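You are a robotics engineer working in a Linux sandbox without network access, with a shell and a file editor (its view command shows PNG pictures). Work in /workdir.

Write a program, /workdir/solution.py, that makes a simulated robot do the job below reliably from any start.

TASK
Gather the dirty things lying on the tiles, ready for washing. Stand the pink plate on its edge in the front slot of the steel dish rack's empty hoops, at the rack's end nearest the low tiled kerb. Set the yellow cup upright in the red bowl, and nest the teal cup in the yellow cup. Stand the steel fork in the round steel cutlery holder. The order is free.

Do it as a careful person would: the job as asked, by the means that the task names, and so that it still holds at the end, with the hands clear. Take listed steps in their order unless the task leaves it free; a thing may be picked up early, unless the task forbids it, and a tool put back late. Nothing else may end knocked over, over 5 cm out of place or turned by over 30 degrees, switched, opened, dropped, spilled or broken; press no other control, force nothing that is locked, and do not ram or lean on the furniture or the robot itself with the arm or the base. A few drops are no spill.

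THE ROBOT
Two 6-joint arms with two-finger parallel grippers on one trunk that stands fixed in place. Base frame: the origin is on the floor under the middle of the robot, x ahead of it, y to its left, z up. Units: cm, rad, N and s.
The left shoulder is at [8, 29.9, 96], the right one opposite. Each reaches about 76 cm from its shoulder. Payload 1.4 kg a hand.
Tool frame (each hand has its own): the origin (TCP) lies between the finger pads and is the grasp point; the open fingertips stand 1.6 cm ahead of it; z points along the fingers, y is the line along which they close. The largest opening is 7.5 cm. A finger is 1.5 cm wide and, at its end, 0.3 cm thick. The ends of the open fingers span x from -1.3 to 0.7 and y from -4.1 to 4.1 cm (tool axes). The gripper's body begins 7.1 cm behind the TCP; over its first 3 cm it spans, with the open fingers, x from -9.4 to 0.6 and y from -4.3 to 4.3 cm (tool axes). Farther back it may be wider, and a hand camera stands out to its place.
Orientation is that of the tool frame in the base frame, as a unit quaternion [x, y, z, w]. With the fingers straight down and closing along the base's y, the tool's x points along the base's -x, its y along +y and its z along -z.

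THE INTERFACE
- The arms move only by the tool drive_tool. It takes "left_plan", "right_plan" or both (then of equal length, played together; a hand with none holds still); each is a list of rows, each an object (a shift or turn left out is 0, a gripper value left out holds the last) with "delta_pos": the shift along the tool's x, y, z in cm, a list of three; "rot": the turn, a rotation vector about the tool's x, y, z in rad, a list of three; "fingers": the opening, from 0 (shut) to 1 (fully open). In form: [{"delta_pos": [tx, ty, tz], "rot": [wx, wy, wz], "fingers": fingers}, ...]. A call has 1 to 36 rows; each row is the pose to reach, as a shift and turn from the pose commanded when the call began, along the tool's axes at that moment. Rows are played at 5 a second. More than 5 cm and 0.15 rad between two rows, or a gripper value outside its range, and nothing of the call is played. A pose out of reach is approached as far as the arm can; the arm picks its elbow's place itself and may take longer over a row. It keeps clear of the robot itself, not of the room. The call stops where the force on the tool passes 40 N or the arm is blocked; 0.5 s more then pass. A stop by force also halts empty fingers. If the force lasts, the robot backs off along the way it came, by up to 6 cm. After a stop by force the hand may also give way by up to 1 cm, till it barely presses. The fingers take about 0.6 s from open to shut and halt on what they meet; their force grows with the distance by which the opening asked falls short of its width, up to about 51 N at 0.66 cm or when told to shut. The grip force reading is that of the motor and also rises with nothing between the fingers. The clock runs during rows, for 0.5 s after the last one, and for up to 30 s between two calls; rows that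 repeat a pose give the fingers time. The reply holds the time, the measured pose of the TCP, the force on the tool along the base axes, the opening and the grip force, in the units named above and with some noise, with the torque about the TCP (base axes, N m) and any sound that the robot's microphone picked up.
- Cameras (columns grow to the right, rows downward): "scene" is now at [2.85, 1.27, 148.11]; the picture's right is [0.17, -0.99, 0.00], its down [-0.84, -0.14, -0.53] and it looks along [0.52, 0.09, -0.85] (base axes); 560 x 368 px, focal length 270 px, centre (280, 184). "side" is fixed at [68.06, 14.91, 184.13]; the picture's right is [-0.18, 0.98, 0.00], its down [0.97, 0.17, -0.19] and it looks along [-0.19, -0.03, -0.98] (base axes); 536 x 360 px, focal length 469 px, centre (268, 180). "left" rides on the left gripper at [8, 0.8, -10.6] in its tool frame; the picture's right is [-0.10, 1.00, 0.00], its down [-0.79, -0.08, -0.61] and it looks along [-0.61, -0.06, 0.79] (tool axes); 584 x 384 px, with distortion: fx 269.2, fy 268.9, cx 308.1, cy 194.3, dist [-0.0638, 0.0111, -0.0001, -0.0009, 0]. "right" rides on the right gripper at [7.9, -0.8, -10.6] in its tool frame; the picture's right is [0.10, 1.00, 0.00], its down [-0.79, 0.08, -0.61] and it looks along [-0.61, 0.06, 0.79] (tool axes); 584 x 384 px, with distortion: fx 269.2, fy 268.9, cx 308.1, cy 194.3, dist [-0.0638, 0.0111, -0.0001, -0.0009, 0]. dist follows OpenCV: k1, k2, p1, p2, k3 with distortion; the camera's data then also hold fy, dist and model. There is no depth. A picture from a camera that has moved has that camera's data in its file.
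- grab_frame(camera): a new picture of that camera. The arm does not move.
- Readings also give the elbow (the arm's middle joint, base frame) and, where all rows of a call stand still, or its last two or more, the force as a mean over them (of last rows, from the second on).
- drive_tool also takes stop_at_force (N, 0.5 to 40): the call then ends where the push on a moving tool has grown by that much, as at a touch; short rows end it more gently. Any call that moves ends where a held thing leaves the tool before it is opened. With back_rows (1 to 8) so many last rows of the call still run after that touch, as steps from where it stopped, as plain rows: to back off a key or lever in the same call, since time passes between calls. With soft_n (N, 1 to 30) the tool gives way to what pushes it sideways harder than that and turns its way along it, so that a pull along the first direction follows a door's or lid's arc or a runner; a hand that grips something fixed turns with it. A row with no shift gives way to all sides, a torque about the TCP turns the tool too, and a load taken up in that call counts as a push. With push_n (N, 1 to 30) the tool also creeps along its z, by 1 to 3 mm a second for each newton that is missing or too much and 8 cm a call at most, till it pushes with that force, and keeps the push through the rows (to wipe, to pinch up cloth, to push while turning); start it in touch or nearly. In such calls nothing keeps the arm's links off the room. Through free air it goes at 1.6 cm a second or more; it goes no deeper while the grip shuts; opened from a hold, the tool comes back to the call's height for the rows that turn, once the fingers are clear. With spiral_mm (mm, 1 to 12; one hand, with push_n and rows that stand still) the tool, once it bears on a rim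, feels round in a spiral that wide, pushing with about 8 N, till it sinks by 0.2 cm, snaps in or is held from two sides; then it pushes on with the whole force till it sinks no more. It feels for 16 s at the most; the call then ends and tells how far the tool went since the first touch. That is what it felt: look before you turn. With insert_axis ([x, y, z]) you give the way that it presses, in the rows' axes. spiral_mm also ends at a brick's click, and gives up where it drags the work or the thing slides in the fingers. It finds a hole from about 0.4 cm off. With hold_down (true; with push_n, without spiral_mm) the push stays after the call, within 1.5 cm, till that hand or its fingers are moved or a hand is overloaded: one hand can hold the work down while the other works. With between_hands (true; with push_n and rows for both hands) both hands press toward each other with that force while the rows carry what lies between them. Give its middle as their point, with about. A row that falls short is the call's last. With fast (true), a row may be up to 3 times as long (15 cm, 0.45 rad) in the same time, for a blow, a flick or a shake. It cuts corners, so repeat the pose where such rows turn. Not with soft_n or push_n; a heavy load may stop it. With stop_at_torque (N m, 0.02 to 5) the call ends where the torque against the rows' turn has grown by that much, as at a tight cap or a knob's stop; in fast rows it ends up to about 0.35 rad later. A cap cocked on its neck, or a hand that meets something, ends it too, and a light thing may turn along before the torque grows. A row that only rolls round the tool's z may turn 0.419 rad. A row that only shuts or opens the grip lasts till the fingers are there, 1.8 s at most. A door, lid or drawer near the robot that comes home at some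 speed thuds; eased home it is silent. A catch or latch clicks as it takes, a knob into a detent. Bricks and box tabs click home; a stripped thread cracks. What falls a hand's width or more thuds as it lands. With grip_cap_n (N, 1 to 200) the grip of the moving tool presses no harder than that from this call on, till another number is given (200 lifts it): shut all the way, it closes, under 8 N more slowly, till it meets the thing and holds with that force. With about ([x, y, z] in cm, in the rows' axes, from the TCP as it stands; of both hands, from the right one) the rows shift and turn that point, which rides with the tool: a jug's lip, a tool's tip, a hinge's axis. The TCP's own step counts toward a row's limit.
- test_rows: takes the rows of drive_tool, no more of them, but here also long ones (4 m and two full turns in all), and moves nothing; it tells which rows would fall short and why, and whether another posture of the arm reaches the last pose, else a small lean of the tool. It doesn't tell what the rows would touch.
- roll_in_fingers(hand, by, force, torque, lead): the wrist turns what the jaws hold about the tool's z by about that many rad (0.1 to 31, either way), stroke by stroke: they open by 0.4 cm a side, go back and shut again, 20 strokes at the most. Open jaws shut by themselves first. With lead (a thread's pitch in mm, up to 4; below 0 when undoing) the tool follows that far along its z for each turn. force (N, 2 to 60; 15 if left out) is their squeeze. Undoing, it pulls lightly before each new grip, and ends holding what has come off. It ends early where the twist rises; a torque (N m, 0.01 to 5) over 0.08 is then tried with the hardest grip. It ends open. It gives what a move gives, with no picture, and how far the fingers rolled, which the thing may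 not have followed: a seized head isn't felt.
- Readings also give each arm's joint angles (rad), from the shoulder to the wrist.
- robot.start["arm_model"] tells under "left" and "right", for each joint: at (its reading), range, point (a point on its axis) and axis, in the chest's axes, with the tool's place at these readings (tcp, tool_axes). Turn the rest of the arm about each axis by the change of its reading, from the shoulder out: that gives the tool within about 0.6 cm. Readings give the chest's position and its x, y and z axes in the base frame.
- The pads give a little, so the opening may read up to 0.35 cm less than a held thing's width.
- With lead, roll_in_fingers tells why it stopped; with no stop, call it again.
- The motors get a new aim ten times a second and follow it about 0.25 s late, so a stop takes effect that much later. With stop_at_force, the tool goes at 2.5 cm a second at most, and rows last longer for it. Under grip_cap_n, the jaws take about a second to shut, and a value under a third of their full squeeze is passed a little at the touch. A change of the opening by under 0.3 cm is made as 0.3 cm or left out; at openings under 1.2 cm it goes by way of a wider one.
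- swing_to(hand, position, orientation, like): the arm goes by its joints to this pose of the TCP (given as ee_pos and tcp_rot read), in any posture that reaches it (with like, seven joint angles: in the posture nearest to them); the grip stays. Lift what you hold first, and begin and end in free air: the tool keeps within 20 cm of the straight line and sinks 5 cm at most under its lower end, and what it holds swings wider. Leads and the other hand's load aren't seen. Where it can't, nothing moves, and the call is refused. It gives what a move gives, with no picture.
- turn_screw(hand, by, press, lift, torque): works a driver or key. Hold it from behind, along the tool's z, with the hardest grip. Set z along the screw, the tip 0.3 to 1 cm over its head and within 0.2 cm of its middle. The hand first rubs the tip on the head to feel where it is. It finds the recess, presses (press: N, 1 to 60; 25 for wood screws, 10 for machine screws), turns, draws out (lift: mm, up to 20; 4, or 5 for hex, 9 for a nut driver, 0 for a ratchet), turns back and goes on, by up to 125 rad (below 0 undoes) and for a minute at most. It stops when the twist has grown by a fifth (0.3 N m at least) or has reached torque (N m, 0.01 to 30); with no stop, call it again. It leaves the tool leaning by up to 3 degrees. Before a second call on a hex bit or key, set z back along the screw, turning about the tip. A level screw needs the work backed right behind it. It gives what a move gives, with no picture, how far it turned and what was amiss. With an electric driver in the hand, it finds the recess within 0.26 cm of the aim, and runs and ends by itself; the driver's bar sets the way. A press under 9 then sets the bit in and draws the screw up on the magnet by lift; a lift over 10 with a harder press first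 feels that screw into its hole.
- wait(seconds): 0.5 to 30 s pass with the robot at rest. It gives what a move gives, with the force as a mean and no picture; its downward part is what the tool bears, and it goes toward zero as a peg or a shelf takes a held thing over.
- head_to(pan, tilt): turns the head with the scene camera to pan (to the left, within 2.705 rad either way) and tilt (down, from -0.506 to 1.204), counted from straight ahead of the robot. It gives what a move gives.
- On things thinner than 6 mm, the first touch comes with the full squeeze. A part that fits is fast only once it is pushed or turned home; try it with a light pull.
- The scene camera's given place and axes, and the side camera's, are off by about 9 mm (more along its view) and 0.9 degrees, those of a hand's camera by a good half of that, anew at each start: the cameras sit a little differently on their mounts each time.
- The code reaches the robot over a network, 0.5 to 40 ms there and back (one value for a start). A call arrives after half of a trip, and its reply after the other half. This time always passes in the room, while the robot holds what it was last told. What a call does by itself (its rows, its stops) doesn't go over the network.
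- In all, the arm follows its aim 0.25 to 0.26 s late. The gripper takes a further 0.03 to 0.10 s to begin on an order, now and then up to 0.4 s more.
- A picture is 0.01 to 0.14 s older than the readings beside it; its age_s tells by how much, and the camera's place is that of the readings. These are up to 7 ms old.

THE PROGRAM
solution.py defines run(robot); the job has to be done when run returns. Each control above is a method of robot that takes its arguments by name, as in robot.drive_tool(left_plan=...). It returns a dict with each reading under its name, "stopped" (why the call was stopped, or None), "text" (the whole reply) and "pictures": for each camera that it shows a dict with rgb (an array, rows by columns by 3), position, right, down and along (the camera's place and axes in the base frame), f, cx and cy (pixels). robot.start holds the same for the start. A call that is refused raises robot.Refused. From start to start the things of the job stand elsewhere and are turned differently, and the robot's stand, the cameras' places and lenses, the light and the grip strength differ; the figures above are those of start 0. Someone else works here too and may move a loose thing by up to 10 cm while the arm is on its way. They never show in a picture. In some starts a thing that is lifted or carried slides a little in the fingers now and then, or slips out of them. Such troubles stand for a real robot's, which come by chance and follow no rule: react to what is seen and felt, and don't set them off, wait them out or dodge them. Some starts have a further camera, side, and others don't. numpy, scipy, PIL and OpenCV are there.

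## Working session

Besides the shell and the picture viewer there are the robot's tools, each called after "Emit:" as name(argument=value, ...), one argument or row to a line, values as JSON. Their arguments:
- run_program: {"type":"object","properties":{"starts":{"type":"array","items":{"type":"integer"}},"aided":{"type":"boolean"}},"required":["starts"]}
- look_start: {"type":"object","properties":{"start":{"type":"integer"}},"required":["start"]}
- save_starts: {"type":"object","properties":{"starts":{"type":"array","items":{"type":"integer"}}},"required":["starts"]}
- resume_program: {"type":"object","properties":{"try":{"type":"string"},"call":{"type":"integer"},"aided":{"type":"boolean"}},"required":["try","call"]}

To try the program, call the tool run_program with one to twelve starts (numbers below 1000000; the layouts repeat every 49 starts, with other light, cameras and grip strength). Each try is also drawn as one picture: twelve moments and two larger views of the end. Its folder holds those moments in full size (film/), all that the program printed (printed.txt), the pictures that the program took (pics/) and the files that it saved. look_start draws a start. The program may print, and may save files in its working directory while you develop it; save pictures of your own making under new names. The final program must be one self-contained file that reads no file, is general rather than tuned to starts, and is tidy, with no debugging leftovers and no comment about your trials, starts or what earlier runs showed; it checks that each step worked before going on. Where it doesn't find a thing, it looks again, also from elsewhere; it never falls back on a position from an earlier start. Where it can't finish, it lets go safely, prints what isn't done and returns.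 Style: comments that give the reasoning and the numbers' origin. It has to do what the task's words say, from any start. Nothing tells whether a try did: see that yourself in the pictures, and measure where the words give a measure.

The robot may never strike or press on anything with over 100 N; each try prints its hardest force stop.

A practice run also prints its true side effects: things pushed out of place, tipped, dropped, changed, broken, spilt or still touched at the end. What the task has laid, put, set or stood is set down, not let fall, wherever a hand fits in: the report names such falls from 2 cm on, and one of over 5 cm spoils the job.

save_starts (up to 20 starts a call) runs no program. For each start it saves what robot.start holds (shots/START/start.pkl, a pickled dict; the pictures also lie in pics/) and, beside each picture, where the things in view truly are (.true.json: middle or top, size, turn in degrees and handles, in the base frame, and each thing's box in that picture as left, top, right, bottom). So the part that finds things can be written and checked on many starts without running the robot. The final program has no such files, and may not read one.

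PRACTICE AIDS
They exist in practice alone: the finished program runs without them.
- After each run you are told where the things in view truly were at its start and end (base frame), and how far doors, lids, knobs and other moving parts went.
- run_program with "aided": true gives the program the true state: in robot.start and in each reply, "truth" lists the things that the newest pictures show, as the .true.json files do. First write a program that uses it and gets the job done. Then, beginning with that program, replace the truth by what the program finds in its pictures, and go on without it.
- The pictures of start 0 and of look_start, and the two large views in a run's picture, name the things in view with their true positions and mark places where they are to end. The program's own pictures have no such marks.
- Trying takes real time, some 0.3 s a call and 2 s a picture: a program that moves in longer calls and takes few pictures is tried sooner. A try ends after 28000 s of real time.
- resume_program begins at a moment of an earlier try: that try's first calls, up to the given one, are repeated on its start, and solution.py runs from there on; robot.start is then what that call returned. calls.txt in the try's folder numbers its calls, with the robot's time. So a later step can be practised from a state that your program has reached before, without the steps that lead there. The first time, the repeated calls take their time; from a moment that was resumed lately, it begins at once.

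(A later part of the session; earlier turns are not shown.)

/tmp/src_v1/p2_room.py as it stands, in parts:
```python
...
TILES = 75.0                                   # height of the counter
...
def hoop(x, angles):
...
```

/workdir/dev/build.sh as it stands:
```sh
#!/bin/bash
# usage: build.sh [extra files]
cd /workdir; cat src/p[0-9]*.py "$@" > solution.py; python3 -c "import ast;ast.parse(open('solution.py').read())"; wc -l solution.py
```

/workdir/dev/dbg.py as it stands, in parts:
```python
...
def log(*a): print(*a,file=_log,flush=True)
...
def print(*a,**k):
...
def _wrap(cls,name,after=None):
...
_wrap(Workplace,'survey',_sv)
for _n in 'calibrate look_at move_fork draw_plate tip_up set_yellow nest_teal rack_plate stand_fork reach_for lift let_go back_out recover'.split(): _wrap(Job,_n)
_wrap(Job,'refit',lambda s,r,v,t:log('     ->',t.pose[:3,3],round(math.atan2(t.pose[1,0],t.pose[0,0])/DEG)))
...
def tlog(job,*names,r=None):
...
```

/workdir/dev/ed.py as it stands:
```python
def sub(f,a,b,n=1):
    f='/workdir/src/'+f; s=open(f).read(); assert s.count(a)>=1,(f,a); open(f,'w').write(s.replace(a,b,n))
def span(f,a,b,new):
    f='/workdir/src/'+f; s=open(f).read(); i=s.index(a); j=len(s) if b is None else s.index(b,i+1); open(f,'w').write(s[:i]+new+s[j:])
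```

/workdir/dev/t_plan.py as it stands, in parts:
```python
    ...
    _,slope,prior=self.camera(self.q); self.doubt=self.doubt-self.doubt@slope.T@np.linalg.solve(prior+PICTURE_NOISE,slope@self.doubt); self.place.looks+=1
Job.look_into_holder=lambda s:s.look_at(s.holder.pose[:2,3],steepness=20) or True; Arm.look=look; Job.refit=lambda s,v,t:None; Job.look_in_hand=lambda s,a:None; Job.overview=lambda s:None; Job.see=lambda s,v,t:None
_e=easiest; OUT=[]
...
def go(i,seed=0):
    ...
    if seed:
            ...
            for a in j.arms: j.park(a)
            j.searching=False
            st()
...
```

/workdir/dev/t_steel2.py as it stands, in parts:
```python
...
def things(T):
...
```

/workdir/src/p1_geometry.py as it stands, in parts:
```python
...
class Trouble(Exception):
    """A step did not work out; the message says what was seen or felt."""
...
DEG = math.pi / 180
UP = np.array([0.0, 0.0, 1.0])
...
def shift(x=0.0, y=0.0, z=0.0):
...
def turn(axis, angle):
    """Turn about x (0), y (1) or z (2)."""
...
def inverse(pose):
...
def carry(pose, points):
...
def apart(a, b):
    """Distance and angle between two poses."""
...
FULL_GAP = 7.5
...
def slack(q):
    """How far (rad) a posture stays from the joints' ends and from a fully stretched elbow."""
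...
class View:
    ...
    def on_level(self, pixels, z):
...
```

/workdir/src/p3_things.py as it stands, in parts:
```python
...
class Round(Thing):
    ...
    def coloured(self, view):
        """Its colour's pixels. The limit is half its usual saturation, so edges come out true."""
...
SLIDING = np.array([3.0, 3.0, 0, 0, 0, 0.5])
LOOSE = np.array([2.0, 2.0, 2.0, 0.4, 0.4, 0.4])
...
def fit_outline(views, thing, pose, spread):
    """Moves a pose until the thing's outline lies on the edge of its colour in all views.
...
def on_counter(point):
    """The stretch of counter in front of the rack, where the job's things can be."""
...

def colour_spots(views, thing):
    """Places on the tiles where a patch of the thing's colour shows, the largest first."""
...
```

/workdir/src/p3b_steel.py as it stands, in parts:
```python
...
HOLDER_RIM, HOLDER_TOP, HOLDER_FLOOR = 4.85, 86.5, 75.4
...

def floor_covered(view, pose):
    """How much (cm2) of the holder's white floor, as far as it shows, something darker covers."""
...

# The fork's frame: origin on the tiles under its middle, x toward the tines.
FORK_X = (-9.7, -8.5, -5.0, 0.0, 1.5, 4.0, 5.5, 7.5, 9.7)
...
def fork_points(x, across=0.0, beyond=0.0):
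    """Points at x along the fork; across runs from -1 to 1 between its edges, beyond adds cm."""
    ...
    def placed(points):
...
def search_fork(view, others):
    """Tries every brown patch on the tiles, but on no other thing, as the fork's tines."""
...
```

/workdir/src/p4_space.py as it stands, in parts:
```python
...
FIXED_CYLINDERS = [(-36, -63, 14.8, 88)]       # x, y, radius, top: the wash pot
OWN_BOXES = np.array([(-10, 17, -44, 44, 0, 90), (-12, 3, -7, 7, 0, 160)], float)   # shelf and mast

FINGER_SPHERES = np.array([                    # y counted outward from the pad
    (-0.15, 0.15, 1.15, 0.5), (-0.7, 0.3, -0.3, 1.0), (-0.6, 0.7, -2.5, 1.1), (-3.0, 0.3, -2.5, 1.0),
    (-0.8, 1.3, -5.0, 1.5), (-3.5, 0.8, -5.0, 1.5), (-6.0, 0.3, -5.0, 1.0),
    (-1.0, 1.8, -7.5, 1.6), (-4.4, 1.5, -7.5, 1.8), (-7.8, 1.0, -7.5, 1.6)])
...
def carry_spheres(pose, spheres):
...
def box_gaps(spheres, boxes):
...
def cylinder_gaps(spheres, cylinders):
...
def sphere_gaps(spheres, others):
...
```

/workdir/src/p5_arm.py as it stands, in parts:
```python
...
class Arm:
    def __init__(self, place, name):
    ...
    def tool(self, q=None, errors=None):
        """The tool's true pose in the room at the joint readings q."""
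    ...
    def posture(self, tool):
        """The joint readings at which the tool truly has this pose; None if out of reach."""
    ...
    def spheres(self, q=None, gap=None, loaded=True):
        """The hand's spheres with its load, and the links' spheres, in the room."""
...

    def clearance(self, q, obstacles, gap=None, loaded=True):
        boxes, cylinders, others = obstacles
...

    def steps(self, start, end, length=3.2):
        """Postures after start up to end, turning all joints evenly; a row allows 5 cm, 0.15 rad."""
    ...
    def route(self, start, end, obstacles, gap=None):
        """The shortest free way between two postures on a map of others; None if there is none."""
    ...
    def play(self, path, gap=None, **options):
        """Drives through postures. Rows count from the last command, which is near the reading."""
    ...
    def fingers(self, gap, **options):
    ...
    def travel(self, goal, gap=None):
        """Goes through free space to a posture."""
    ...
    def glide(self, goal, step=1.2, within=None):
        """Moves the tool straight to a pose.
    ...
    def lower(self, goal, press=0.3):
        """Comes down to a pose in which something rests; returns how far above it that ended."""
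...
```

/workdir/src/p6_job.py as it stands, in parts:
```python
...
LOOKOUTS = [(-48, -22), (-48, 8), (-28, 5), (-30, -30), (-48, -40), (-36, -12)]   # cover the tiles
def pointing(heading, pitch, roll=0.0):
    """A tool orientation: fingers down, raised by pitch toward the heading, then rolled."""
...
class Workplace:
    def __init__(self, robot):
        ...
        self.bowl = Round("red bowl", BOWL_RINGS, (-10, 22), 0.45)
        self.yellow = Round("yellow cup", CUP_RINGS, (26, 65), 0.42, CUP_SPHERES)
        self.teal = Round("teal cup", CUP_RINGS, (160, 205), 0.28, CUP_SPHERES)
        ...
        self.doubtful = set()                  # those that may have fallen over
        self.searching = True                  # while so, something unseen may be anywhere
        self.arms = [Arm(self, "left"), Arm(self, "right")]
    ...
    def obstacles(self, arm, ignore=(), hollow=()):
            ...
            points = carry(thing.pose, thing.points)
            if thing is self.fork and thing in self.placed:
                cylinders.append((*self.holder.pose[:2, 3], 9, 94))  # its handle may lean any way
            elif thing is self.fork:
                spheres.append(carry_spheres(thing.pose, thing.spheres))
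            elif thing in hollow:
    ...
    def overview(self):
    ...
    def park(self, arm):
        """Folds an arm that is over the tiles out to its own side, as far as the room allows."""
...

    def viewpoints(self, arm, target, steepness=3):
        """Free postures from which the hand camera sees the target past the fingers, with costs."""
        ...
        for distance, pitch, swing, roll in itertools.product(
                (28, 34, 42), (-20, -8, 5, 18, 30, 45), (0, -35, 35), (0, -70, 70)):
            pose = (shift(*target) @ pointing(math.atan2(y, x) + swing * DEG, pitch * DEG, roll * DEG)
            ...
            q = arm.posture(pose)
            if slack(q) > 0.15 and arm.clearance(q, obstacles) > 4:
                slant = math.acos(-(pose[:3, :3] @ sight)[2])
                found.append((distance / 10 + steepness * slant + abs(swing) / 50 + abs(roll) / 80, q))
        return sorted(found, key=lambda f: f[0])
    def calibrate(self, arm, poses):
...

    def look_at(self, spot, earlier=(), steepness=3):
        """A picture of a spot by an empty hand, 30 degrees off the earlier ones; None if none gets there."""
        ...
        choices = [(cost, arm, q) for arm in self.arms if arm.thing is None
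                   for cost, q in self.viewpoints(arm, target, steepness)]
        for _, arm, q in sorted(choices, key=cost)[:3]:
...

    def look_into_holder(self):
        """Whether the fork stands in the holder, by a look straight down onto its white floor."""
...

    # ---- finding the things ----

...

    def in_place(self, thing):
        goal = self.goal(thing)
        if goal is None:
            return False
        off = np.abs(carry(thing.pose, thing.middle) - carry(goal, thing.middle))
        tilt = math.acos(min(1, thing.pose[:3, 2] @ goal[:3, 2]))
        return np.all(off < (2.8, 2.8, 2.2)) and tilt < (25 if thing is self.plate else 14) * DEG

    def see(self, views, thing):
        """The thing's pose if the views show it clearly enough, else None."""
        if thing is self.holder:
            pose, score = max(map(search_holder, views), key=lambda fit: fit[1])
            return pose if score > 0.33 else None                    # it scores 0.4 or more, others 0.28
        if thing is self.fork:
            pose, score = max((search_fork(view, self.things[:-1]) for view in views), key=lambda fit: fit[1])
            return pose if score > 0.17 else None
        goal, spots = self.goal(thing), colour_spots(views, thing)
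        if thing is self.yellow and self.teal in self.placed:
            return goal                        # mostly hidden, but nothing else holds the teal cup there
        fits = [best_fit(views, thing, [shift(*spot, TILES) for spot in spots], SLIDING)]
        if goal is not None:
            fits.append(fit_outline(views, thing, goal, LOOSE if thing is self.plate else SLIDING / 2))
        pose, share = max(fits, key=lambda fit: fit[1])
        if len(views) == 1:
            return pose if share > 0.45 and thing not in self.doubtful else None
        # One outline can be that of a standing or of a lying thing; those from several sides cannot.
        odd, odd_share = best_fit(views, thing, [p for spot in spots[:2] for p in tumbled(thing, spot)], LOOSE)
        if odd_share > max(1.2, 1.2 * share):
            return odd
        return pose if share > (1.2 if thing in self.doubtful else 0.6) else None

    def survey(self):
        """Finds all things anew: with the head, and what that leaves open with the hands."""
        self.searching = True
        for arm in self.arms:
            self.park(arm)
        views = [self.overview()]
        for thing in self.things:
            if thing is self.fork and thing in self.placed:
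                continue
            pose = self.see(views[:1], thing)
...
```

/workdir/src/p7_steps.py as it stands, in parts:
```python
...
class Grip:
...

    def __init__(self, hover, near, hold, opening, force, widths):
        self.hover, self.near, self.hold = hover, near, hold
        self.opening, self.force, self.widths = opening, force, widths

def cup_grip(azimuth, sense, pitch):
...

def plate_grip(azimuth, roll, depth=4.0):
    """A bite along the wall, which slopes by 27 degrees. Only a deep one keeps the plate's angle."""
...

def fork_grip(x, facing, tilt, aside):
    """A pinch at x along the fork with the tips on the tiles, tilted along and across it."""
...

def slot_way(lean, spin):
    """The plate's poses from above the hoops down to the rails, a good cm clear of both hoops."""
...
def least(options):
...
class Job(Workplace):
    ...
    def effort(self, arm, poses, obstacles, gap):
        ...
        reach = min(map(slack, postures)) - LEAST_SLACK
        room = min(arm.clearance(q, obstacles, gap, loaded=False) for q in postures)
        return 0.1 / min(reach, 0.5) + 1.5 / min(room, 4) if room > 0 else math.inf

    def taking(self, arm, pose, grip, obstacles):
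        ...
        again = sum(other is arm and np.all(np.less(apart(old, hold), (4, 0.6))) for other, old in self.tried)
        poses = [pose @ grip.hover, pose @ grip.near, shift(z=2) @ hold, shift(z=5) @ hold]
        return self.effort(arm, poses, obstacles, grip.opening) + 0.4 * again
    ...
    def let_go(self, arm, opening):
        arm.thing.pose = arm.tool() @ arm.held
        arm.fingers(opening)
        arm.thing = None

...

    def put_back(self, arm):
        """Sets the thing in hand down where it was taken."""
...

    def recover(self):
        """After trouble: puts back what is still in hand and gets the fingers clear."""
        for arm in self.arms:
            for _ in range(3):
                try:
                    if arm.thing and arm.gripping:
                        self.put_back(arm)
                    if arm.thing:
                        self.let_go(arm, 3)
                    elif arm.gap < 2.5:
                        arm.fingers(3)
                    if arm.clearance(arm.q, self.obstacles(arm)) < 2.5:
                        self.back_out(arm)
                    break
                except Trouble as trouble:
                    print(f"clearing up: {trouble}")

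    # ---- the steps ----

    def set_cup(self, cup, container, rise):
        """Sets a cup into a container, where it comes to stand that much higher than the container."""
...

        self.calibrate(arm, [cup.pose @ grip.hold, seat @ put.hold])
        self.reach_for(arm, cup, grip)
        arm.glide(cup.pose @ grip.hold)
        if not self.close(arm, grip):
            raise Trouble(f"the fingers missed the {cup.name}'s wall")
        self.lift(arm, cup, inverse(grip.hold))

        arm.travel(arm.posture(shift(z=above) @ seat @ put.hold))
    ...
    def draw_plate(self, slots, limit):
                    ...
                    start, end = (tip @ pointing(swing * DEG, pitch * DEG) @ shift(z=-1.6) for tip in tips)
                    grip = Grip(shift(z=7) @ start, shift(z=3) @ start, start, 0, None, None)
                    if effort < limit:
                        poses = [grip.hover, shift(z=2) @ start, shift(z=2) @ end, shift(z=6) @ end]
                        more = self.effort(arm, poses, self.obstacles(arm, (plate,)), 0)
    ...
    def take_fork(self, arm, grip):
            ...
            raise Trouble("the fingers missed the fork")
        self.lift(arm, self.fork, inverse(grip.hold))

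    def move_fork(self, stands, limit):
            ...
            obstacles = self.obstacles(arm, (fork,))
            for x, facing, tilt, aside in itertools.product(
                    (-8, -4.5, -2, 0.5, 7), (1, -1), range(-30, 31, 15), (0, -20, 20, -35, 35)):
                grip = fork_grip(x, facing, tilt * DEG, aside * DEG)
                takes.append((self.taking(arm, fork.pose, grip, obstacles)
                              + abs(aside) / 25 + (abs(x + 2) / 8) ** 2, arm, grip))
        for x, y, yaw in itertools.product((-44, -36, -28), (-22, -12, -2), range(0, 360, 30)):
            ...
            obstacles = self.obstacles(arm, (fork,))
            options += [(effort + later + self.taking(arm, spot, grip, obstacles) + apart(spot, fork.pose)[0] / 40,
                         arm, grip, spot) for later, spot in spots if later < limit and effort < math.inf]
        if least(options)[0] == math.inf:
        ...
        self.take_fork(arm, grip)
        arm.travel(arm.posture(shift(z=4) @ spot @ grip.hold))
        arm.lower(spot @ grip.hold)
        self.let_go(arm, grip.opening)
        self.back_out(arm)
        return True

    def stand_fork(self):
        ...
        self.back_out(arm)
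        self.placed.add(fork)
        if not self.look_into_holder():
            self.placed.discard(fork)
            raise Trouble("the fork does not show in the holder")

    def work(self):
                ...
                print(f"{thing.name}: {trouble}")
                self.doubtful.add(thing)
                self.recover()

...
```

View /workdir/m0.png

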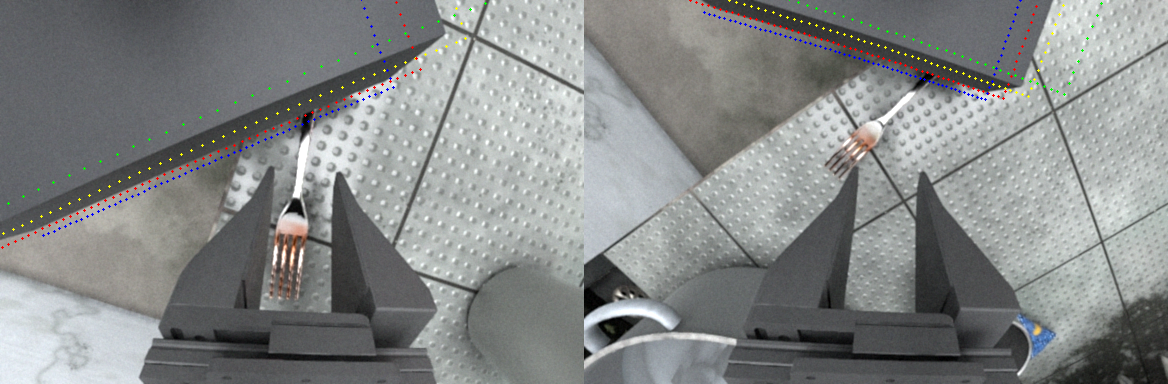

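```bash
cd /workdir/dev && python3 - <<'E'
from ed import *
span('p3b_steel.py','def floor_covered',"# The fork's frame",'')
span('p6_job.py','    def look_into_holder','    # ---- finding the things','')
sub('p6_job.py','def viewpoints(self, arm, target, steepness=3)','def viewpoints(self, arm, target)')
sub('p6_job.py','steepness * slant','3 * slant')
sub('p6_job.py','earlier=(), steepness=3)','earlier=())')
sub('p6_job.py','self.viewpoints(arm, target, steepness)','self.viewpoints(arm, target)')
sub('p6_job.py','(-20, -8, 5, 18, 30, 45)','(-15, 0, 15, 30, 45)')
sub('p6_job.py','arm.clearance(q, obstacles) > 4:','arm.clearance(q, obstacles) > 4.5:')
sub('p4_space.py','OWN_BOXES = np.array([(-10, 17, -44, 44, 0, 90), (-12, 3, -7, 7, 0, 160)], float)','OWN_BOXES = np.array([(-10, 16, -44, 44, 81.5, 89), (-12, 8, -8, 8, 0, 160)], float)')
span('p5_arm.py','    def clearance(self','    def steps','''    def clearance(self, q, obstacles, gap=None, working=False):
        """The least distance to anything. At work the load is left out and the tips may touch the tiles."""
        boxes, cylinders, others = obstacles
        hand, arm = self.spheres(q, gap, loaded=not working)
        both = np.vstack([hand, arm + (0, 0, 0, 0.7)])      # the looks place the hand better than the links
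        to_boxes = box_gaps(both, boxes)
        to_boxes[:2 * len(FINGER_SPHERES), 0] += 3 * working
        return min(to_boxes.min(), cylinder_gaps(both, cylinders).min(), sphere_gaps(both, others).min(),
                   box_gaps(carry_spheres(inverse(self.place.base), hand), OWN_BOXES).min(),
                   sphere_gaps(hand, arm[:4]).min() + 2)    # the arm's own shape is known better

''')
sub('p6_job.py','''            if thing is self.fork and thing in self.placed:
                cylinders.append((*self.holder.pose[:2, 3], 9, 94))  # its handle may lean any way
            elif thing is self.fork:
                spheres''','''            if thing is self.holder and self.fork_may_stand:
                cylinders.append((*thing.pose[:2, 3], 9, 94))        # the handle may lean any way
            elif thing is self.fork:
                spheres''')
sub('p6_job.py','''        self.searching = True                  # while so''','''        self.fork_may_stand = False            # from when it is let go until it is seen on the tiles
        self.searching = True                  # while so''')
span('p6_job.py','    def in_place(self',None,'''    def in_place(self, thing):
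        """Whether a thing is at its goal. The plate comes to rest leaning by 20 degrees on a hoop."""
        goal = self.goal(thing)
        if goal is None or thing.pose is None:
            return False
        off = np.abs(carry(thing.pose, thing.middle) - carry(goal, thing.middle))
        tilt = math.acos(min(1, thing.pose[:3, 2] @ goal[:3, 2]))
        return np.all(off < (2.8, 2.8, 2.2)) and tilt < (30 if thing is self.plate else 14) * DEG

    def see(self, views, thing):
        """The thing's pose if the views show it clearly enough, else None."""
        if thing is self.holder:
            pose, score = max(map(search_holder, views), key=lambda fit: fit[1])
            return pose if score > 0.33 else None                    # it scores 0.4 or more, others 0.28
        if thing is self.fork:
            pose, score = max((search_fork(view, self.things[:-1]) for view in views), key=lambda fit: fit[1])
            return pose if score > 0.17 else None
        goal = self.goal(thing)
        if thing is self.yellow and self.teal in self.placed:
            return goal                        # mostly hidden, but nothing else holds the teal cup there
        # One outline fits a standing thing as well as a lying or a raised one, so one view will
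        # only do for a thing that is untouched or still where it was.
        at_goal = LOOSE if thing is self.plate else SLIDING / 2
        if thing.pose is not None and thing not in self.doubtful:
            start, spread = (goal, at_goal) if self.in_place(thing) else (thing.pose, SLIDING / 2)
            for view in views:
                pose, share = fit_outline([view], thing, start, spread)
                if share > 0.5:
                    return pose
        spots = colour_spots(views, thing)
        fits = [best_fit(views, thing, [shift(*spot, TILES) for spot in spots], SLIDING)]
        if len(views) == 1:
            return fits[0][0] if thing.pose is None and thing not in self.doubtful and fits[0][1] > 0.45 else None
        if goal is not None:
            fits.append(fit_outline(views, thing, goal, at_goal))
        if thing.pose is not None or thing in self.doubtful:
            pose, share = best_fit(views, thing, tumbled(views, thing), LOOSE)
            fits.append((pose, share / 1.15))  # with more freedom it always fits a little better
        pose, share = max(fits, key=lambda fit: fit[1])
        return pose if share > (1.05 if thing in self.doubtful else 0.6) else None

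    def search(self, views, thing):
        """Adds hand pictures until a thing is seen: where its colour shows, where it was, all over."""
        spots = ([] if thing.pose is None else [thing.pose[:2, 3]]) + LOOKOUTS
        for count in itertools.count():
            pose = self.see(views[:1] if count == 0 else views, thing)
            if pose is None and count == 0 and len(views) > 1:
                pose = self.see(views, thing)
            if pose is not None or not spots:
                return pose
            hints = colour_spots(views, thing) if count < 3 and thing not in (self.holder, self.fork) else []
            view = self.look_at(hints[0] if hints else spots.pop(0), views)
            if view is not None:
                views.append(view)

    def survey(self):
        """Finds all things anew: with the head, and what that leaves open with the hands."""
        self.searching = True
        for arm in self.arms:
            self.park(arm)
        views = [self.overview()]
        for thing in self.things:
            if thing is self.fork and thing in self.placed:
                continue
            thing.pose = self.search(views, thing)
            if thing.pose is None:
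                self.doubtful.add(thing)
            else:
                self.doubtful.discard(thing)
            self.placed.discard(thing)
            if thing not in (self.holder, self.fork) and self.in_place(thing):
                self.placed.add(thing)
        self.fork_may_stand &= self.fork.pose is None or self.fork in self.placed
        for arm in self.arms:
            self.park(arm)
        self.searching = False
''')
span('p3_things.py','def colour_spots','CUP_RINGS','''def colour_spots(views, thing, height=None):
    """Places over the tiles where a patch of the thing's colour shows, the largest first."""
    patches = []
    for view in views:
        _, _, stats, middles = cv2.connectedComponentsWithStats(thing.coloured(view))
        for area, middle in zip(stats[1:, cv2.CC_STAT_AREA], middles[1:]):
            spot = view.on_level(middle, TILES + (height or 0.6 * thing.height))[0]
            size = area * (np.linalg.norm(spot - view.pose[:3, 3]) / view.focal[0]) ** 2
            if size > 3 and on_counter(spot):
                patches.append((size, *spot[:2]))
    spots = []
    for _, *spot in sorted(patches, reverse=True):
        if all(math.dist(spot, other) > 4 for other in spots):
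            spots.append(spot)
    return spots[:3]


def best_fit(views, thing, poses, spread):
    return max((fit_outline(views, thing, pose, spread) for pose in poses),
               key=lambda fit: fit[1], default=(None, 0.0))


def tumbled(views, thing):
    """Poses to start from for a thing that may have fallen any way round, also onto something."""
    ways = [(0, 0), (180, 0)] + [(tilt, yaw) for tilt in (40, 85) for yaw in range(0, 360, 45)]
    return [shift(*spot, TILES + height) @ turn(2, yaw * DEG) @ turn(1, tilt * DEG) @ shift(*-thing.middle)
            for height in (3.5, 8) for spot in colour_spots(views, thing, height)[:2] for tilt, yaw in ways]


''')
# ---- steps
sub('p7_steps.py','''    def __init__(self, hover, near, hold, opening, force, widths):
        self.hover, self.near, self.hold = hover, near, hold
''','''    def __init__(self, hover, near, hold, opening, force=200, widths=None, held=None):
        self.hover, self.near, self.hold = hover, near, hold
        self.held = inverse(hold) if held is None else held      # the thing's pose in the shut hand
''')
sub('p7_steps.py','def plate_grip','''def cup_clasp(azimuth, slant, facing):
    """Around a fallen cup 1.5 cm from its foot, where it is 5.8 cm wide; slant is toward the foot."""
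    hold = (shift(z=1.5) @ turn(2, azimuth) @ turn(1, slant - math.pi / 2 - 10 * DEG * 0)
            @ pointing(0, 0, math.pi if facing > 0 else 0))
    return Grip(hold @ shift(z=-8), hold @ shift(z=-5), hold, FULL_GAP, 12, (4.8, 7.0))


def lying(x, y, yaw):
    """A cup on its side; its taper raises the axis by 10 degrees toward the mouth."""
    return shift(x, y, TILES + 2.7) @ turn(2, yaw) @ turn(1, 80 * DEG)


def plate_grip''')
sub('p7_steps.py','turn(1, slant - math.pi / 2 - 10 * DEG * 0)','turn(1, -math.pi / 2 - slant)')
span('p7_steps.py','def fork_grip','def slot_way','''def fork_grip(x, facing, tilt, aside, skew=0.0):
    """A pinch at x along the fork with the tips on the tiles, tilted along and across it.

    Fingers that come down askew turn the fork straight as they shut.
    """
    hand = turn(0, aside) @ pointing(0, tilt, math.pi if facing > 0 else 0) @ shift(z=-1.5)
    hold = shift(x, 0, 0.2) @ turn(2, skew) @ hand
    # The hand camera sees what is less than 6 cm to its side of the fingers.
    unseen = carry(inverse(shift(z=7) @ hold), fork_points(np.array([-9.0, 9.0])))[:, 0].max() - 6
    hover = shift(z=7) @ hold @ inverse(hand) @ shift(facing * max(0, unseen) / math.cos(tilt)) @ hand
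    return Grip(hover, shift(z=2) @ hold, hold, 3.2 + 2.5 * abs(skew), 200, (0.12, 1.5 if x < 2 else 2.8),
                inverse(shift(x, 0, 0.2) @ hand))


''')
sub('p7_steps.py','''        room = min(arm.clearance(q, obstacles, gap, loaded=False) for q in postures)
        return 0.1 / min(reach, 0.5) + 1.5 / min(room, 4) if room > 0 else math.inf''','''        room = min(arm.clearance(q, obstacles, gap, working=True) for q in postures)
        return 0.1 / min(reach, 0.5) + 1.5 / min(room, 4) if room > 0.3 else math.inf''')
sub('p7_steps.py','''        poses = [pose @ grip.hover, pose @ grip.near, shift(z=2) @ hold, shift(z=5) @ hold]''','''        poses = [pose @ grip.hover, pose @ grip.near, hold, shift(z=5) @ hold]''')
sub('p7_steps.py','''    def put_back(self, arm):''','''    def lay_down(self, arm, rest, opening):
        arm.travel(arm.posture(shift(z=4) @ rest))
        arm.lower(rest)
        self.let_go(arm, opening)
        self.back_out(arm)

    def put_back(self, arm):''')
span('p7_steps.py','    def put_back(self, arm):','    # ---- the steps','''    def recover(self):
        """After trouble: sets what is still in hand down where it was taken, and gets the fingers clear."""
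        for arm in self.arms:
            for _ in range(3):
                try:
                    opening = min(FULL_GAP, arm.gap + 2.5)
                    if arm.thing and arm.gripping:
                        if slack(arm.posture(shift(z=5) @ arm.tool())) > 0.05:
                            arm.glide(shift(z=5) @ arm.tool())
                        self.lay_down(arm, self.origin, opening)
                    elif arm.thing or arm.gap < 2.5 or arm.gripping:
                        self.let_go(arm, opening)
                    if arm.clearance(arm.q, self.obstacles(arm)) < 2.5:
                        self.back_out(arm)
                    break
                except Trouble as trouble:
                    print(f"clearing up: {trouble}")

''')
sub('p7_steps.py','''        arm.thing.pose = arm.tool() @ arm.held
        arm.fingers(opening)
''','''        if arm.thing:
            arm.thing.pose = arm.tool() @ arm.held
            self.fork_may_stand |= arm.thing is self.fork
        arm.fingers(opening)
''')
span('p7_steps.py','    def set_cup(self','        self.calibrate(arm, [cup.pose','''    def cup_options(self, cup, pose, puts):
        """Efforts of pinching the cup at this pose and setting it in, with the container's options given."""
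        obstacles = {arm: self.obstacles(arm, (cup,), hollow=(self.bowl, self.plate)) for arm in self.arms}
        for effort, arm, grips, put in puts:
            for grip in grips:
                yield effort + self.taking(arm, pose, grip, obstacles[arm]), arm, grip, put

    def turn_cup(self, cup, puts, limit):
        """Clasps a fallen cup and lays it so that pinching it takes less effort than the limit."""
        spots, options = [], []
        for x, y, yaw in itertools.product((-45, -37, -29), (-28, -18, -8, 2, 12), range(0, 360, 45)):
            spot = lying(x, y, yaw * DEG)
            if self.has_room(cup, spot):
                spots.append((least(self.cup_options(cup, spot, puts))[0] + apart(spot, cup.pose)[0] / 40, spot))
        for arm, slant, facing in itertools.product(self.arms, (0, 15, 30, 45), (1, -1)):
            obstacles = self.obstacles(arm, (cup,), hollow=(self.bowl, self.plate))
            grips = [cup_clasp(a * DEG, slant * DEG, facing) for a in range(0, 360, 15)]
            effort, grip = least((self.taking(arm, cup.pose, grip, obstacles), grip) for grip in grips)
            options += [(effort + later + self.taking(arm, spot, grips[0], obstacles), arm, grip, spot @ grips[0].hold)
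                        for later, spot in spots if later < limit and effort < math.inf]
        if least(options)[0] == math.inf:
            return False
        arm, grip, rest = easiest(options, cup)
        self.calibrate(arm, [cup.pose @ grip.hold])
        self.take_cup(arm, cup, grip)
        self.lay_down(arm, rest, FULL_GAP)
        self.doubtful.add(cup)                 # it may roll
        return True

    def take_cup(self, arm, cup, grip):
        self.reach_for(arm, cup, grip)
        arm.glide(cup.pose @ grip.hold)
        if apart(arm.tool(), cup.pose @ grip.hold)[0] > 0.7:
            arm.glide(cup.pose @ grip.hold)
        if not self.close(arm, grip):
            raise Trouble(f"the fingers missed the {cup.name}")
        self.lift(arm, cup, grip.held)

    def set_cup(self, cup, container, rise):
        """Sets a cup into a container, where it comes to stand that much higher than the container."""
        seat = shift(*container.pose[:3, 3] + UP * rise)
        above = container.height + 3 - rise
        fallen, puts = cup.pose[2, 2] < 0.9, []
        for arm, sense, pitch in itertools.product(self.arms, (1, -1), (20, 10, 30, 42)):
            obstacles = self.obstacles(arm, (cup, self.yellow), hollow=(self.bowl,))
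            grips = [cup_grip(a * DEG, sense, pitch * DEG) for a in range(0, 360, 15)]
            effort, put = least((self.effort(arm, [seat @ grip.hold, shift(z=above) @ seat @ grip.hold,
                                                   seat @ grip.hold @ shift(z=-6)], obstacles, 3), grip)
                                for grip in grips)
            if effort < math.inf:
                puts.append((effort + abs(pitch - 20) / 50, arm, grips, put))
        best = least(self.cup_options(cup, cup.pose, puts))
        if fallen and best[0] > 5 and self.turn_cup(cup, puts[3::4], best[0] - 1):
            return
        arm, grip, put = easiest([best], cup)
        spin = put.hold @ inverse(grip.hold)

''')
sub('p7_steps.py','self.turn_cup(cup, puts[3::4], best','self.turn_cup(cup, puts, best')
sub('p7_steps.py','''        self.reach_for(arm, cup, grip)
        arm.glide(cup.pose @ grip.hold)
        if not self.close(arm, grip):
            raise Trouble(f"the fingers missed the {cup.name}'s wall")
        self.lift(arm, cup, inverse(grip.hold))
''','''        self.take_cup(arm, cup, grip)
''')
sub('p7_steps.py','self.lift(arm, self.fork, inverse(grip.hold))','self.lift(arm, self.fork, grip.held)')
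sub('p7_steps.py','''            for x, facing, tilt, aside in itertools.product(
                    (-8, -4.5, -2, 0.5, 7), (1, -1), range(-30, 31, 15), (0, -20, 20, -35, 35)):
                grip = fork_grip(x, facing, tilt * DEG, aside * DEG)
                takes.append((self.taking(arm, fork.pose, grip, obstacles)
                              + abs(aside) / 25 + (abs(x + 2) / 8) ** 2, arm, grip))''','''            for x, facing, tilt, aside, skew in itertools.product(
                    (-8, -4.5, -2, 0.5, 7), (1, -1), range(-30, 31, 15), (0, -20, 20), (0, -25, 25, -45, 45)):
                grip = fork_grip(x, facing, tilt * DEG, aside * DEG, skew * DEG)
                takes.append((self.taking(arm, fork.pose, grip, obstacles) + abs(aside) / 25
                              + (skew / 40) ** 2 + ((x + 2) / 8) ** 2, arm, grip))''')
sub('p7_steps.py','''        arm.travel(arm.posture(shift(z=4) @ spot @ grip.hold))
        arm.lower(spot @ grip.hold)
        self.let_go(arm, grip.opening)
        self.back_out(arm)
        return True''','''        self.lay_down(arm, spot @ inverse(grip.held), 3.2)
        return True''')
sub('p7_steps.py','''            options += [(effort + later + self.taking(arm, spot, grip, obstacles) + apart(spot, fork.pose)[0] / 40,
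                         arm, grip, spot) for later, spot in spots if later < limit and effort < math.inf]''','''            for later, spot in spots:
                if later < limit and effort < math.inf:
                    rest = spot @ inverse(grip.held)
                    laying = self.effort(arm, [rest, shift(z=4) @ rest, rest @ shift(z=-6)], obstacles, 3.2)
                    options.append((effort + laying + later + apart(spot, fork.pose)[0] / 40, arm, grip, spot))''')
sub('p7_steps.py','''        self.placed.add(fork)
        if not self.look_into_holder():
            self.placed.discard(fork)
            raise Trouble("the fork does not show in the holder")
''','''        self.check_fork()

    def check_fork(self):
        """Steel hardly shows in steel; but had the fork missed the holder, it would lie on the tiles."""
        for arm in self.arms:
            self.park(arm)
        views = [self.overview()]
        views += filter(None, [self.look_at(self.holder.pose[:2, 3], views)])
        pose = self.see(views, self.holder)
        if pose is None or math.dist(pose[:2, 3], self.fork.pose[:2, 3]) > HOLDER_RIM + 1:
            raise Trouble("the cutlery holder is not where the fork was let go")
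        if self.see(views, self.fork) is not None:
            raise Trouble("the fork has fallen beside the holder")
        self.placed.add(self.fork)
''')
sub('p7_steps.py','''                self.doubtful.add(thing)
                self.recover()''','''                self.doubtful |= {thing, self.yellow} if thing is self.teal else {thing}
                self.recover()''')
sub('p7_steps.py',"grip = Grip(shift(z=7) @ start, shift(z=3) @ start, start, 0, None, None)","grip = Grip(shift(z=7) @ start, shift(z=3) @ start, start, 0)")
sub('p7_steps.py',"poses = [grip.hover, shift(z=2) @ start, shift(z=2) @ end, shift(z=6) @ end]","poses = [grip.hover, start, end, shift(z=6) @ end]")
E
sed -i 's/^Job.look_into_holder=lambda s:s.look_at(s.holder.pose\[:2,3\],steepness=20) or True; /Job.check_fork=lambda s:(s.look_at(s.holder.pose[:2,3]),s.placed.add(s.fork)); /; s/^            j.searching=False$/            j.searching=False; j.fork_may_stand=False/' t_plan.py; OMP_NUM_THREADS=1 python3 t_plan.py 0 | cut -c1-250
```

```text
0 yell l 1.9 | teal l 1.2 | draw_plate l 3.0 | rack_plate l 2.0 l35 s20 | stand_fork r 2.6 x-5 f+1 t20 s-19 rows 668 looks 13 7s
1 yell r 2.0 | teal l 1.2 | rack_plate l 2.0 l35 s0 | stand_fork r 3.3 x-5 f+1 t20 s-19 rows 644 looks 16 11s
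2 yell r 1.7 | teal r 1.1 | rack_plate r 2.3 l40 s0 | move_fork r 3.1 x-2 f+1 t0 s0 | stand_fork r 1.5 x-5 f+1 t30 s0 rows 497 looks 11 7s
3 yell l 1.6 | teal l 1.1 | rack_plate l 2.2 l35 s10 | stand_fork r 2.8 x-5 f+1 t30 s-17 rows 587 looks 19 8s
4 yell r 1.5 | teal r 1.1 | rack_plate l 4.3 l45 s20 | move_fork r 3.8 x-2 f+1 t-15 s0 | stand_fork r 2.2 x-5 f+1 t30 s0 rows 676 looks 16 12s
5 yell l 2.0 | teal l 1.1 | draw_plate l 3.2 | rack_plate l 2.1 l35 s20 | stand_fork l 2.5 x-5 f+1 t30 s17 rows 539 looks 10 5s
6 yell r 1.8 | teal l 1.1 | draw_plate l 3.8 | rack_plate l 2.2 l35 s10 | move_fork r 3.4 x-2 f+1 t0 s0 | stand_fork l 1.7 x-5 f+1 t30 s0 rows 782 looks 16 8s
7 yell r 1.6 | teal r 1.2 | draw_plate l 5.0 | rack_plate r 4.0 l45 s0 | move_fork r 3.5 x0 f-1 t-15 s0 | stand_fork r 1.7 x-5 f+1 t30 s0 rows 714 looks 19 12s
8 yell l 1.9 | teal l 1.1 | rack_plate l 2.7 l40 s0 | move_fork r 3.1 x-2 f+1 t0 s0 | stand_fork l 1.6 x-5 f+1 t30 s0 rows 682 looks 15 9s
9 yell l 1.9 | teal l 1.2 | draw_plate l 6.6 | draw_plate l 3.4 | rack_plate l 2.4 l35 s10 | move_fork l 3.0 x-2 f-1 t0 s0 | stand_fork l 1.5 x-5 f+1 t30 s0 rows 849 looks 15 10s
10 yell l 2.0 | teal l 1.2 | draw_plate l 3.3 | rack_plate l 2.1 l35 s20 | move_fork l 3.2 x-2 f-1 t0 s0 | stand_fork l 1.6 x-5 f+1 t30 s0 rows 651 looks 11 10s
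11 yell l 1.6 | teal l 1.1 | draw_plate l 2.9 | rack_plate l 1.8 l35 s0 | move_fork r 3.2 x0 f+1 t0 s0 | stand_fork l 1.6 x-5 f+1 t30 s0 rows 655 looks 14 13s
12 yell l 1.8 | teal l 1.1 | draw_plate l 3.1 | rack_plate l 1.9 l35 s10 | move_fork r 4.8 x7 f+1 t-30 s0 | stand_fork l 1.6 x-5 f+1 t30 s0 rows 705 looks 15 12s
13 yell l 2.1 | teal r 1.4 | draw_plate l 5.3 | rack_plate l 3.8 l35 s30 | stand_fork r 1.6 x-5 f+1 t30 s0 rows 658 looks 13 12s
14 yell l 1.6 | teal l 1.1 | draw_plate l 2.8 | rack_plate l 1.8 l35 s0 | move_fork l 3.6 x-2 f-1 t0 s0 | stand_fork l 1.6 x-5 f+1 t30 s0 rows 742 looks 10 13s
15 yell l 2.0 | teal l 1.1 | rack_plate l 1.8 l35 s0 | move_fork r 3.5 x0 f-1 t-15 s0 | stand_fork r 1.8 x-5 f+1 t30 s0 rows 723 looks 15 21s
16 yell l 1.7 | teal l 1.1 | rack_plate l 5.8 l35 s0 | stand_fork l 2.0 x-5 f+1 t30 s0 rows 504 looks 14 8s
17 yell l 1.7 | teal l 1.2 | draw_plate l 3.3 | rack_plate l 1.9 l35 s20 | stand_fork r 2.6 x-5 f+1 t20 s19 rows 663 looks 16 9s
18 yell l 1.6 | teal l 1.2 | draw_plate l 2.8 | rack_plate l 1.8 l35 s10 | move_fork r 3.7 x1 f+1 t-30 s0 | stand_fork l 1.5 x-5 f+1 t30 s0 rows 779 looks 14 9s
19 yell l 1.8 | teal l 1.1 | rack_plate l 2.2 l35 s20 | move_fork r 3.7 x-2 f+1 t-15 s0 | stand_fork l 1.6 x-5 f+1 t30 s0 rows 702 looks 16 16s
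20 yell l 2.0 | teal l 1.2 | rack_plate l 2.5 l35 s30 | stand_fork r 1.7 x-5 f+1 t30 s0 rows 647 looks 19 8s
21 yell l 1.8 | teal l 1.1 | rack_plate l 3.4 l35 s0 | move_fork r 3.2 x-2 f-1 t15 s0 | stand_fork l 1.6 x-5 f+1 t30 s0 rows 590 looks 12 16s
22 yell l 1.8 | teal l 1.1 | rack_plate l 2.2 l35 s10 | stand_fork r 2.6 x-5 f+1 t30 s-17 rows 536 looks 18 14s
23 yell l 1.7 | teal l 1.1 | rack_plate l 1.7 l35 s0 | stand_fork l 4.0 x-5 f+1 t10 s-20 rows 574 looks 12 7s
24 yell l 1.7 | teal l 1.1 | rack_plate l 3.3 l40 s0 | stand_fork l 2.6 x-5 f+1 t30 s17 rows 589 looks 11 7s
25 yell l 1.7 | teal l 1.1 | rack_plate l 2.8 l40 s10 | stand_fork l 3.0 x-5 f+1 t20 s-19 rows 599 looks 14 7s
26 yell l 2.1 | teal l 1.2 | draw_plate l 4.4 | rack_plate l 3.4 l35 s20 | stand_fork r 3.2 x-5 f+1 t30 s-17 rows 688 looks 15 9s
27 yell r 1.9 | teal r 1.2 | draw_plate l 3.7 | rack_plate l 2.4 l35 s40 | stand_fork r 2.5 x-5 f+1 t30 s0 rows 692 looks 17 8s
28 yell l 1.9 | teal l 1.1 | draw_plate l 4.8 | rack_plate l 3.3 l40 s0 | stand_fork r 1.9 x-5 f+1 t30 s0 rows 596 looks 14 11s
29 yell l 1.8 | teal r 1.6 | draw_plate l 3.1 | rack_plate l 2.0 l35 s20 | stand_fork r 1.5 x-5 f+1 t30 s0 rows 726 looks 15 7s
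30 yell l 1.7 | teal l 1.1 | rack_plate l 2.0 l35 s10 | stand_fork l 2.8 x-5 f+1 t20 s19 rows 647 looks 17 10s
31 yell r 1.7 | teal r 1.1 | rack_plate r 2.3 l40 s0 | stand_fork r 2.6 x-5 f+1 t30 s-17 rows 476 looks 10 7s
32 yell l 1.9 | teal l 1.1 | draw_plate l 3.3 | rack_plate l 2.2 l40 s0 | stand_fork r 3.5 x-5 f+1 t30 s0 rows 644 looks 15 6s
33 yell l 1.9 | teal l 1.1 | draw_plate l 3.7 | rack_plate l 2.6 l40 s0 | move_fork l 3.1 x-2 f-1 t0 s0 | stand_fork l 1.5 x-5 f+1 t30 s0 rows 664 looks 12 8s
34 yell r 1.5 | teal r 1.1 | rack_plate r 1.7 l35 s0 | move_fork r 6.1 x7 f-1 t0 s0 | stand_fork r 1.8 x-5 f+1 t30 s0 rows 555 looks 16 13s
35 yell l 1.8 | teal l 1.1 | draw_plate l 4.7 | rack_plate l 1.9 l35 s10 | move_fork r 3.2 x-2 f+1 t-15 s0 | stand_fork l 1.7 x-5 f+1 t30 s0 rows 684 looks 15 9s
36 yell r 1.7 | teal l 1.2 | rack_plate r 3.0 l45 s0 | move_fork r 4.7 x-4 f-1 t-27 s12 | stand_fork r 2.4 x-5 f+1 t30 s0 rows 606 looks 16 11s
37 yell l 1.9 | teal r 1.4 | draw_plate l 3.3 | rack_plate l 2.0 l35 s20 | stand_fork r 1.7 x-5 f+1 t20 s0 rows 674 looks 14 6s
38 yell l 1.8 | teal l 1.1 | draw_plate l 3.1 | rack_plate l 1.8 l35 s0 | stand_fork r 3.1 x-5 f+1 t20 s19 rows 652 looks 14 12s
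39 yell r 1.6 | teal l 1.2 | rack_plate l 2.3 l35 s10 | move_fork r 4.7 x-2 f-1 t0 s20 | stand_fork l 1.6 x-5 f+1 t30 s0 rows 706 looks 16 9s
```

```bash
cd /workdir && cat > dev/e_drop.py <<'E'

_travel=Arm.travel; _dropped=set()
def _travel2(self,goal,gap=None):
    th=self.thing
    if th is not None and th.name in DROP and th.name not in _dropped:
        _dropped.add(th.name)
        path=self.route(self.q,goal,self.place.obstacles(self),self.gap)
        rng=np.random.default_rng(int(abs(self.place.robot.start['left_ee_pos'][0]*1000+self.place.robot.start['head pan, tilt'][0]*1e5))+len(_dropped)+SEED)
        f=rng.uniform(*FRAC); n=max(2,int(round(f*len(path))))
        log('  DROPPING',th.name,n,'of',len(path),'from',carry(self.tool(path[n-1])@self.held,th.middle))
        self.play(path[:n]); self.fingers(self.gap+1.0)
        self.place.robot.wait(seconds=1.5); tlog(self.place,th.name)
        raise Trouble('dropped on purpose')
    _travel(self,goal,gap)
Arm.travel=_travel2
_wrap(Job,'turn_cup'); _wrap(Job,'check_fork')
def _skip(name,attr):
    def f(self): self.skipped=getattr(self,'skipped',set())|{attr}; raise _Done
    setattr(Job,name,f)
class _Done(BaseException): pass
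_run3=run
def run(robot):
    try: _run3(robot)
    except _Done: pass
E
cat > dev/c_cups.py <<'E'
DROP={'yellow cup','teal cup'}; FRAC=(0.15,1.0); SEED=0
_skip('rack_plate','plate')
E
sed -i "s/^for _n in 'calibrate look_at move_fork/for _n in 'look_at move_fork/" dev/dbg.py; dev/build.sh dev/dbg.py dev/e_drop.py dev/c_cups.py; grep -n "_plan\b" dev/dbg.py | head -3
```

```text
1799 solution.py
```

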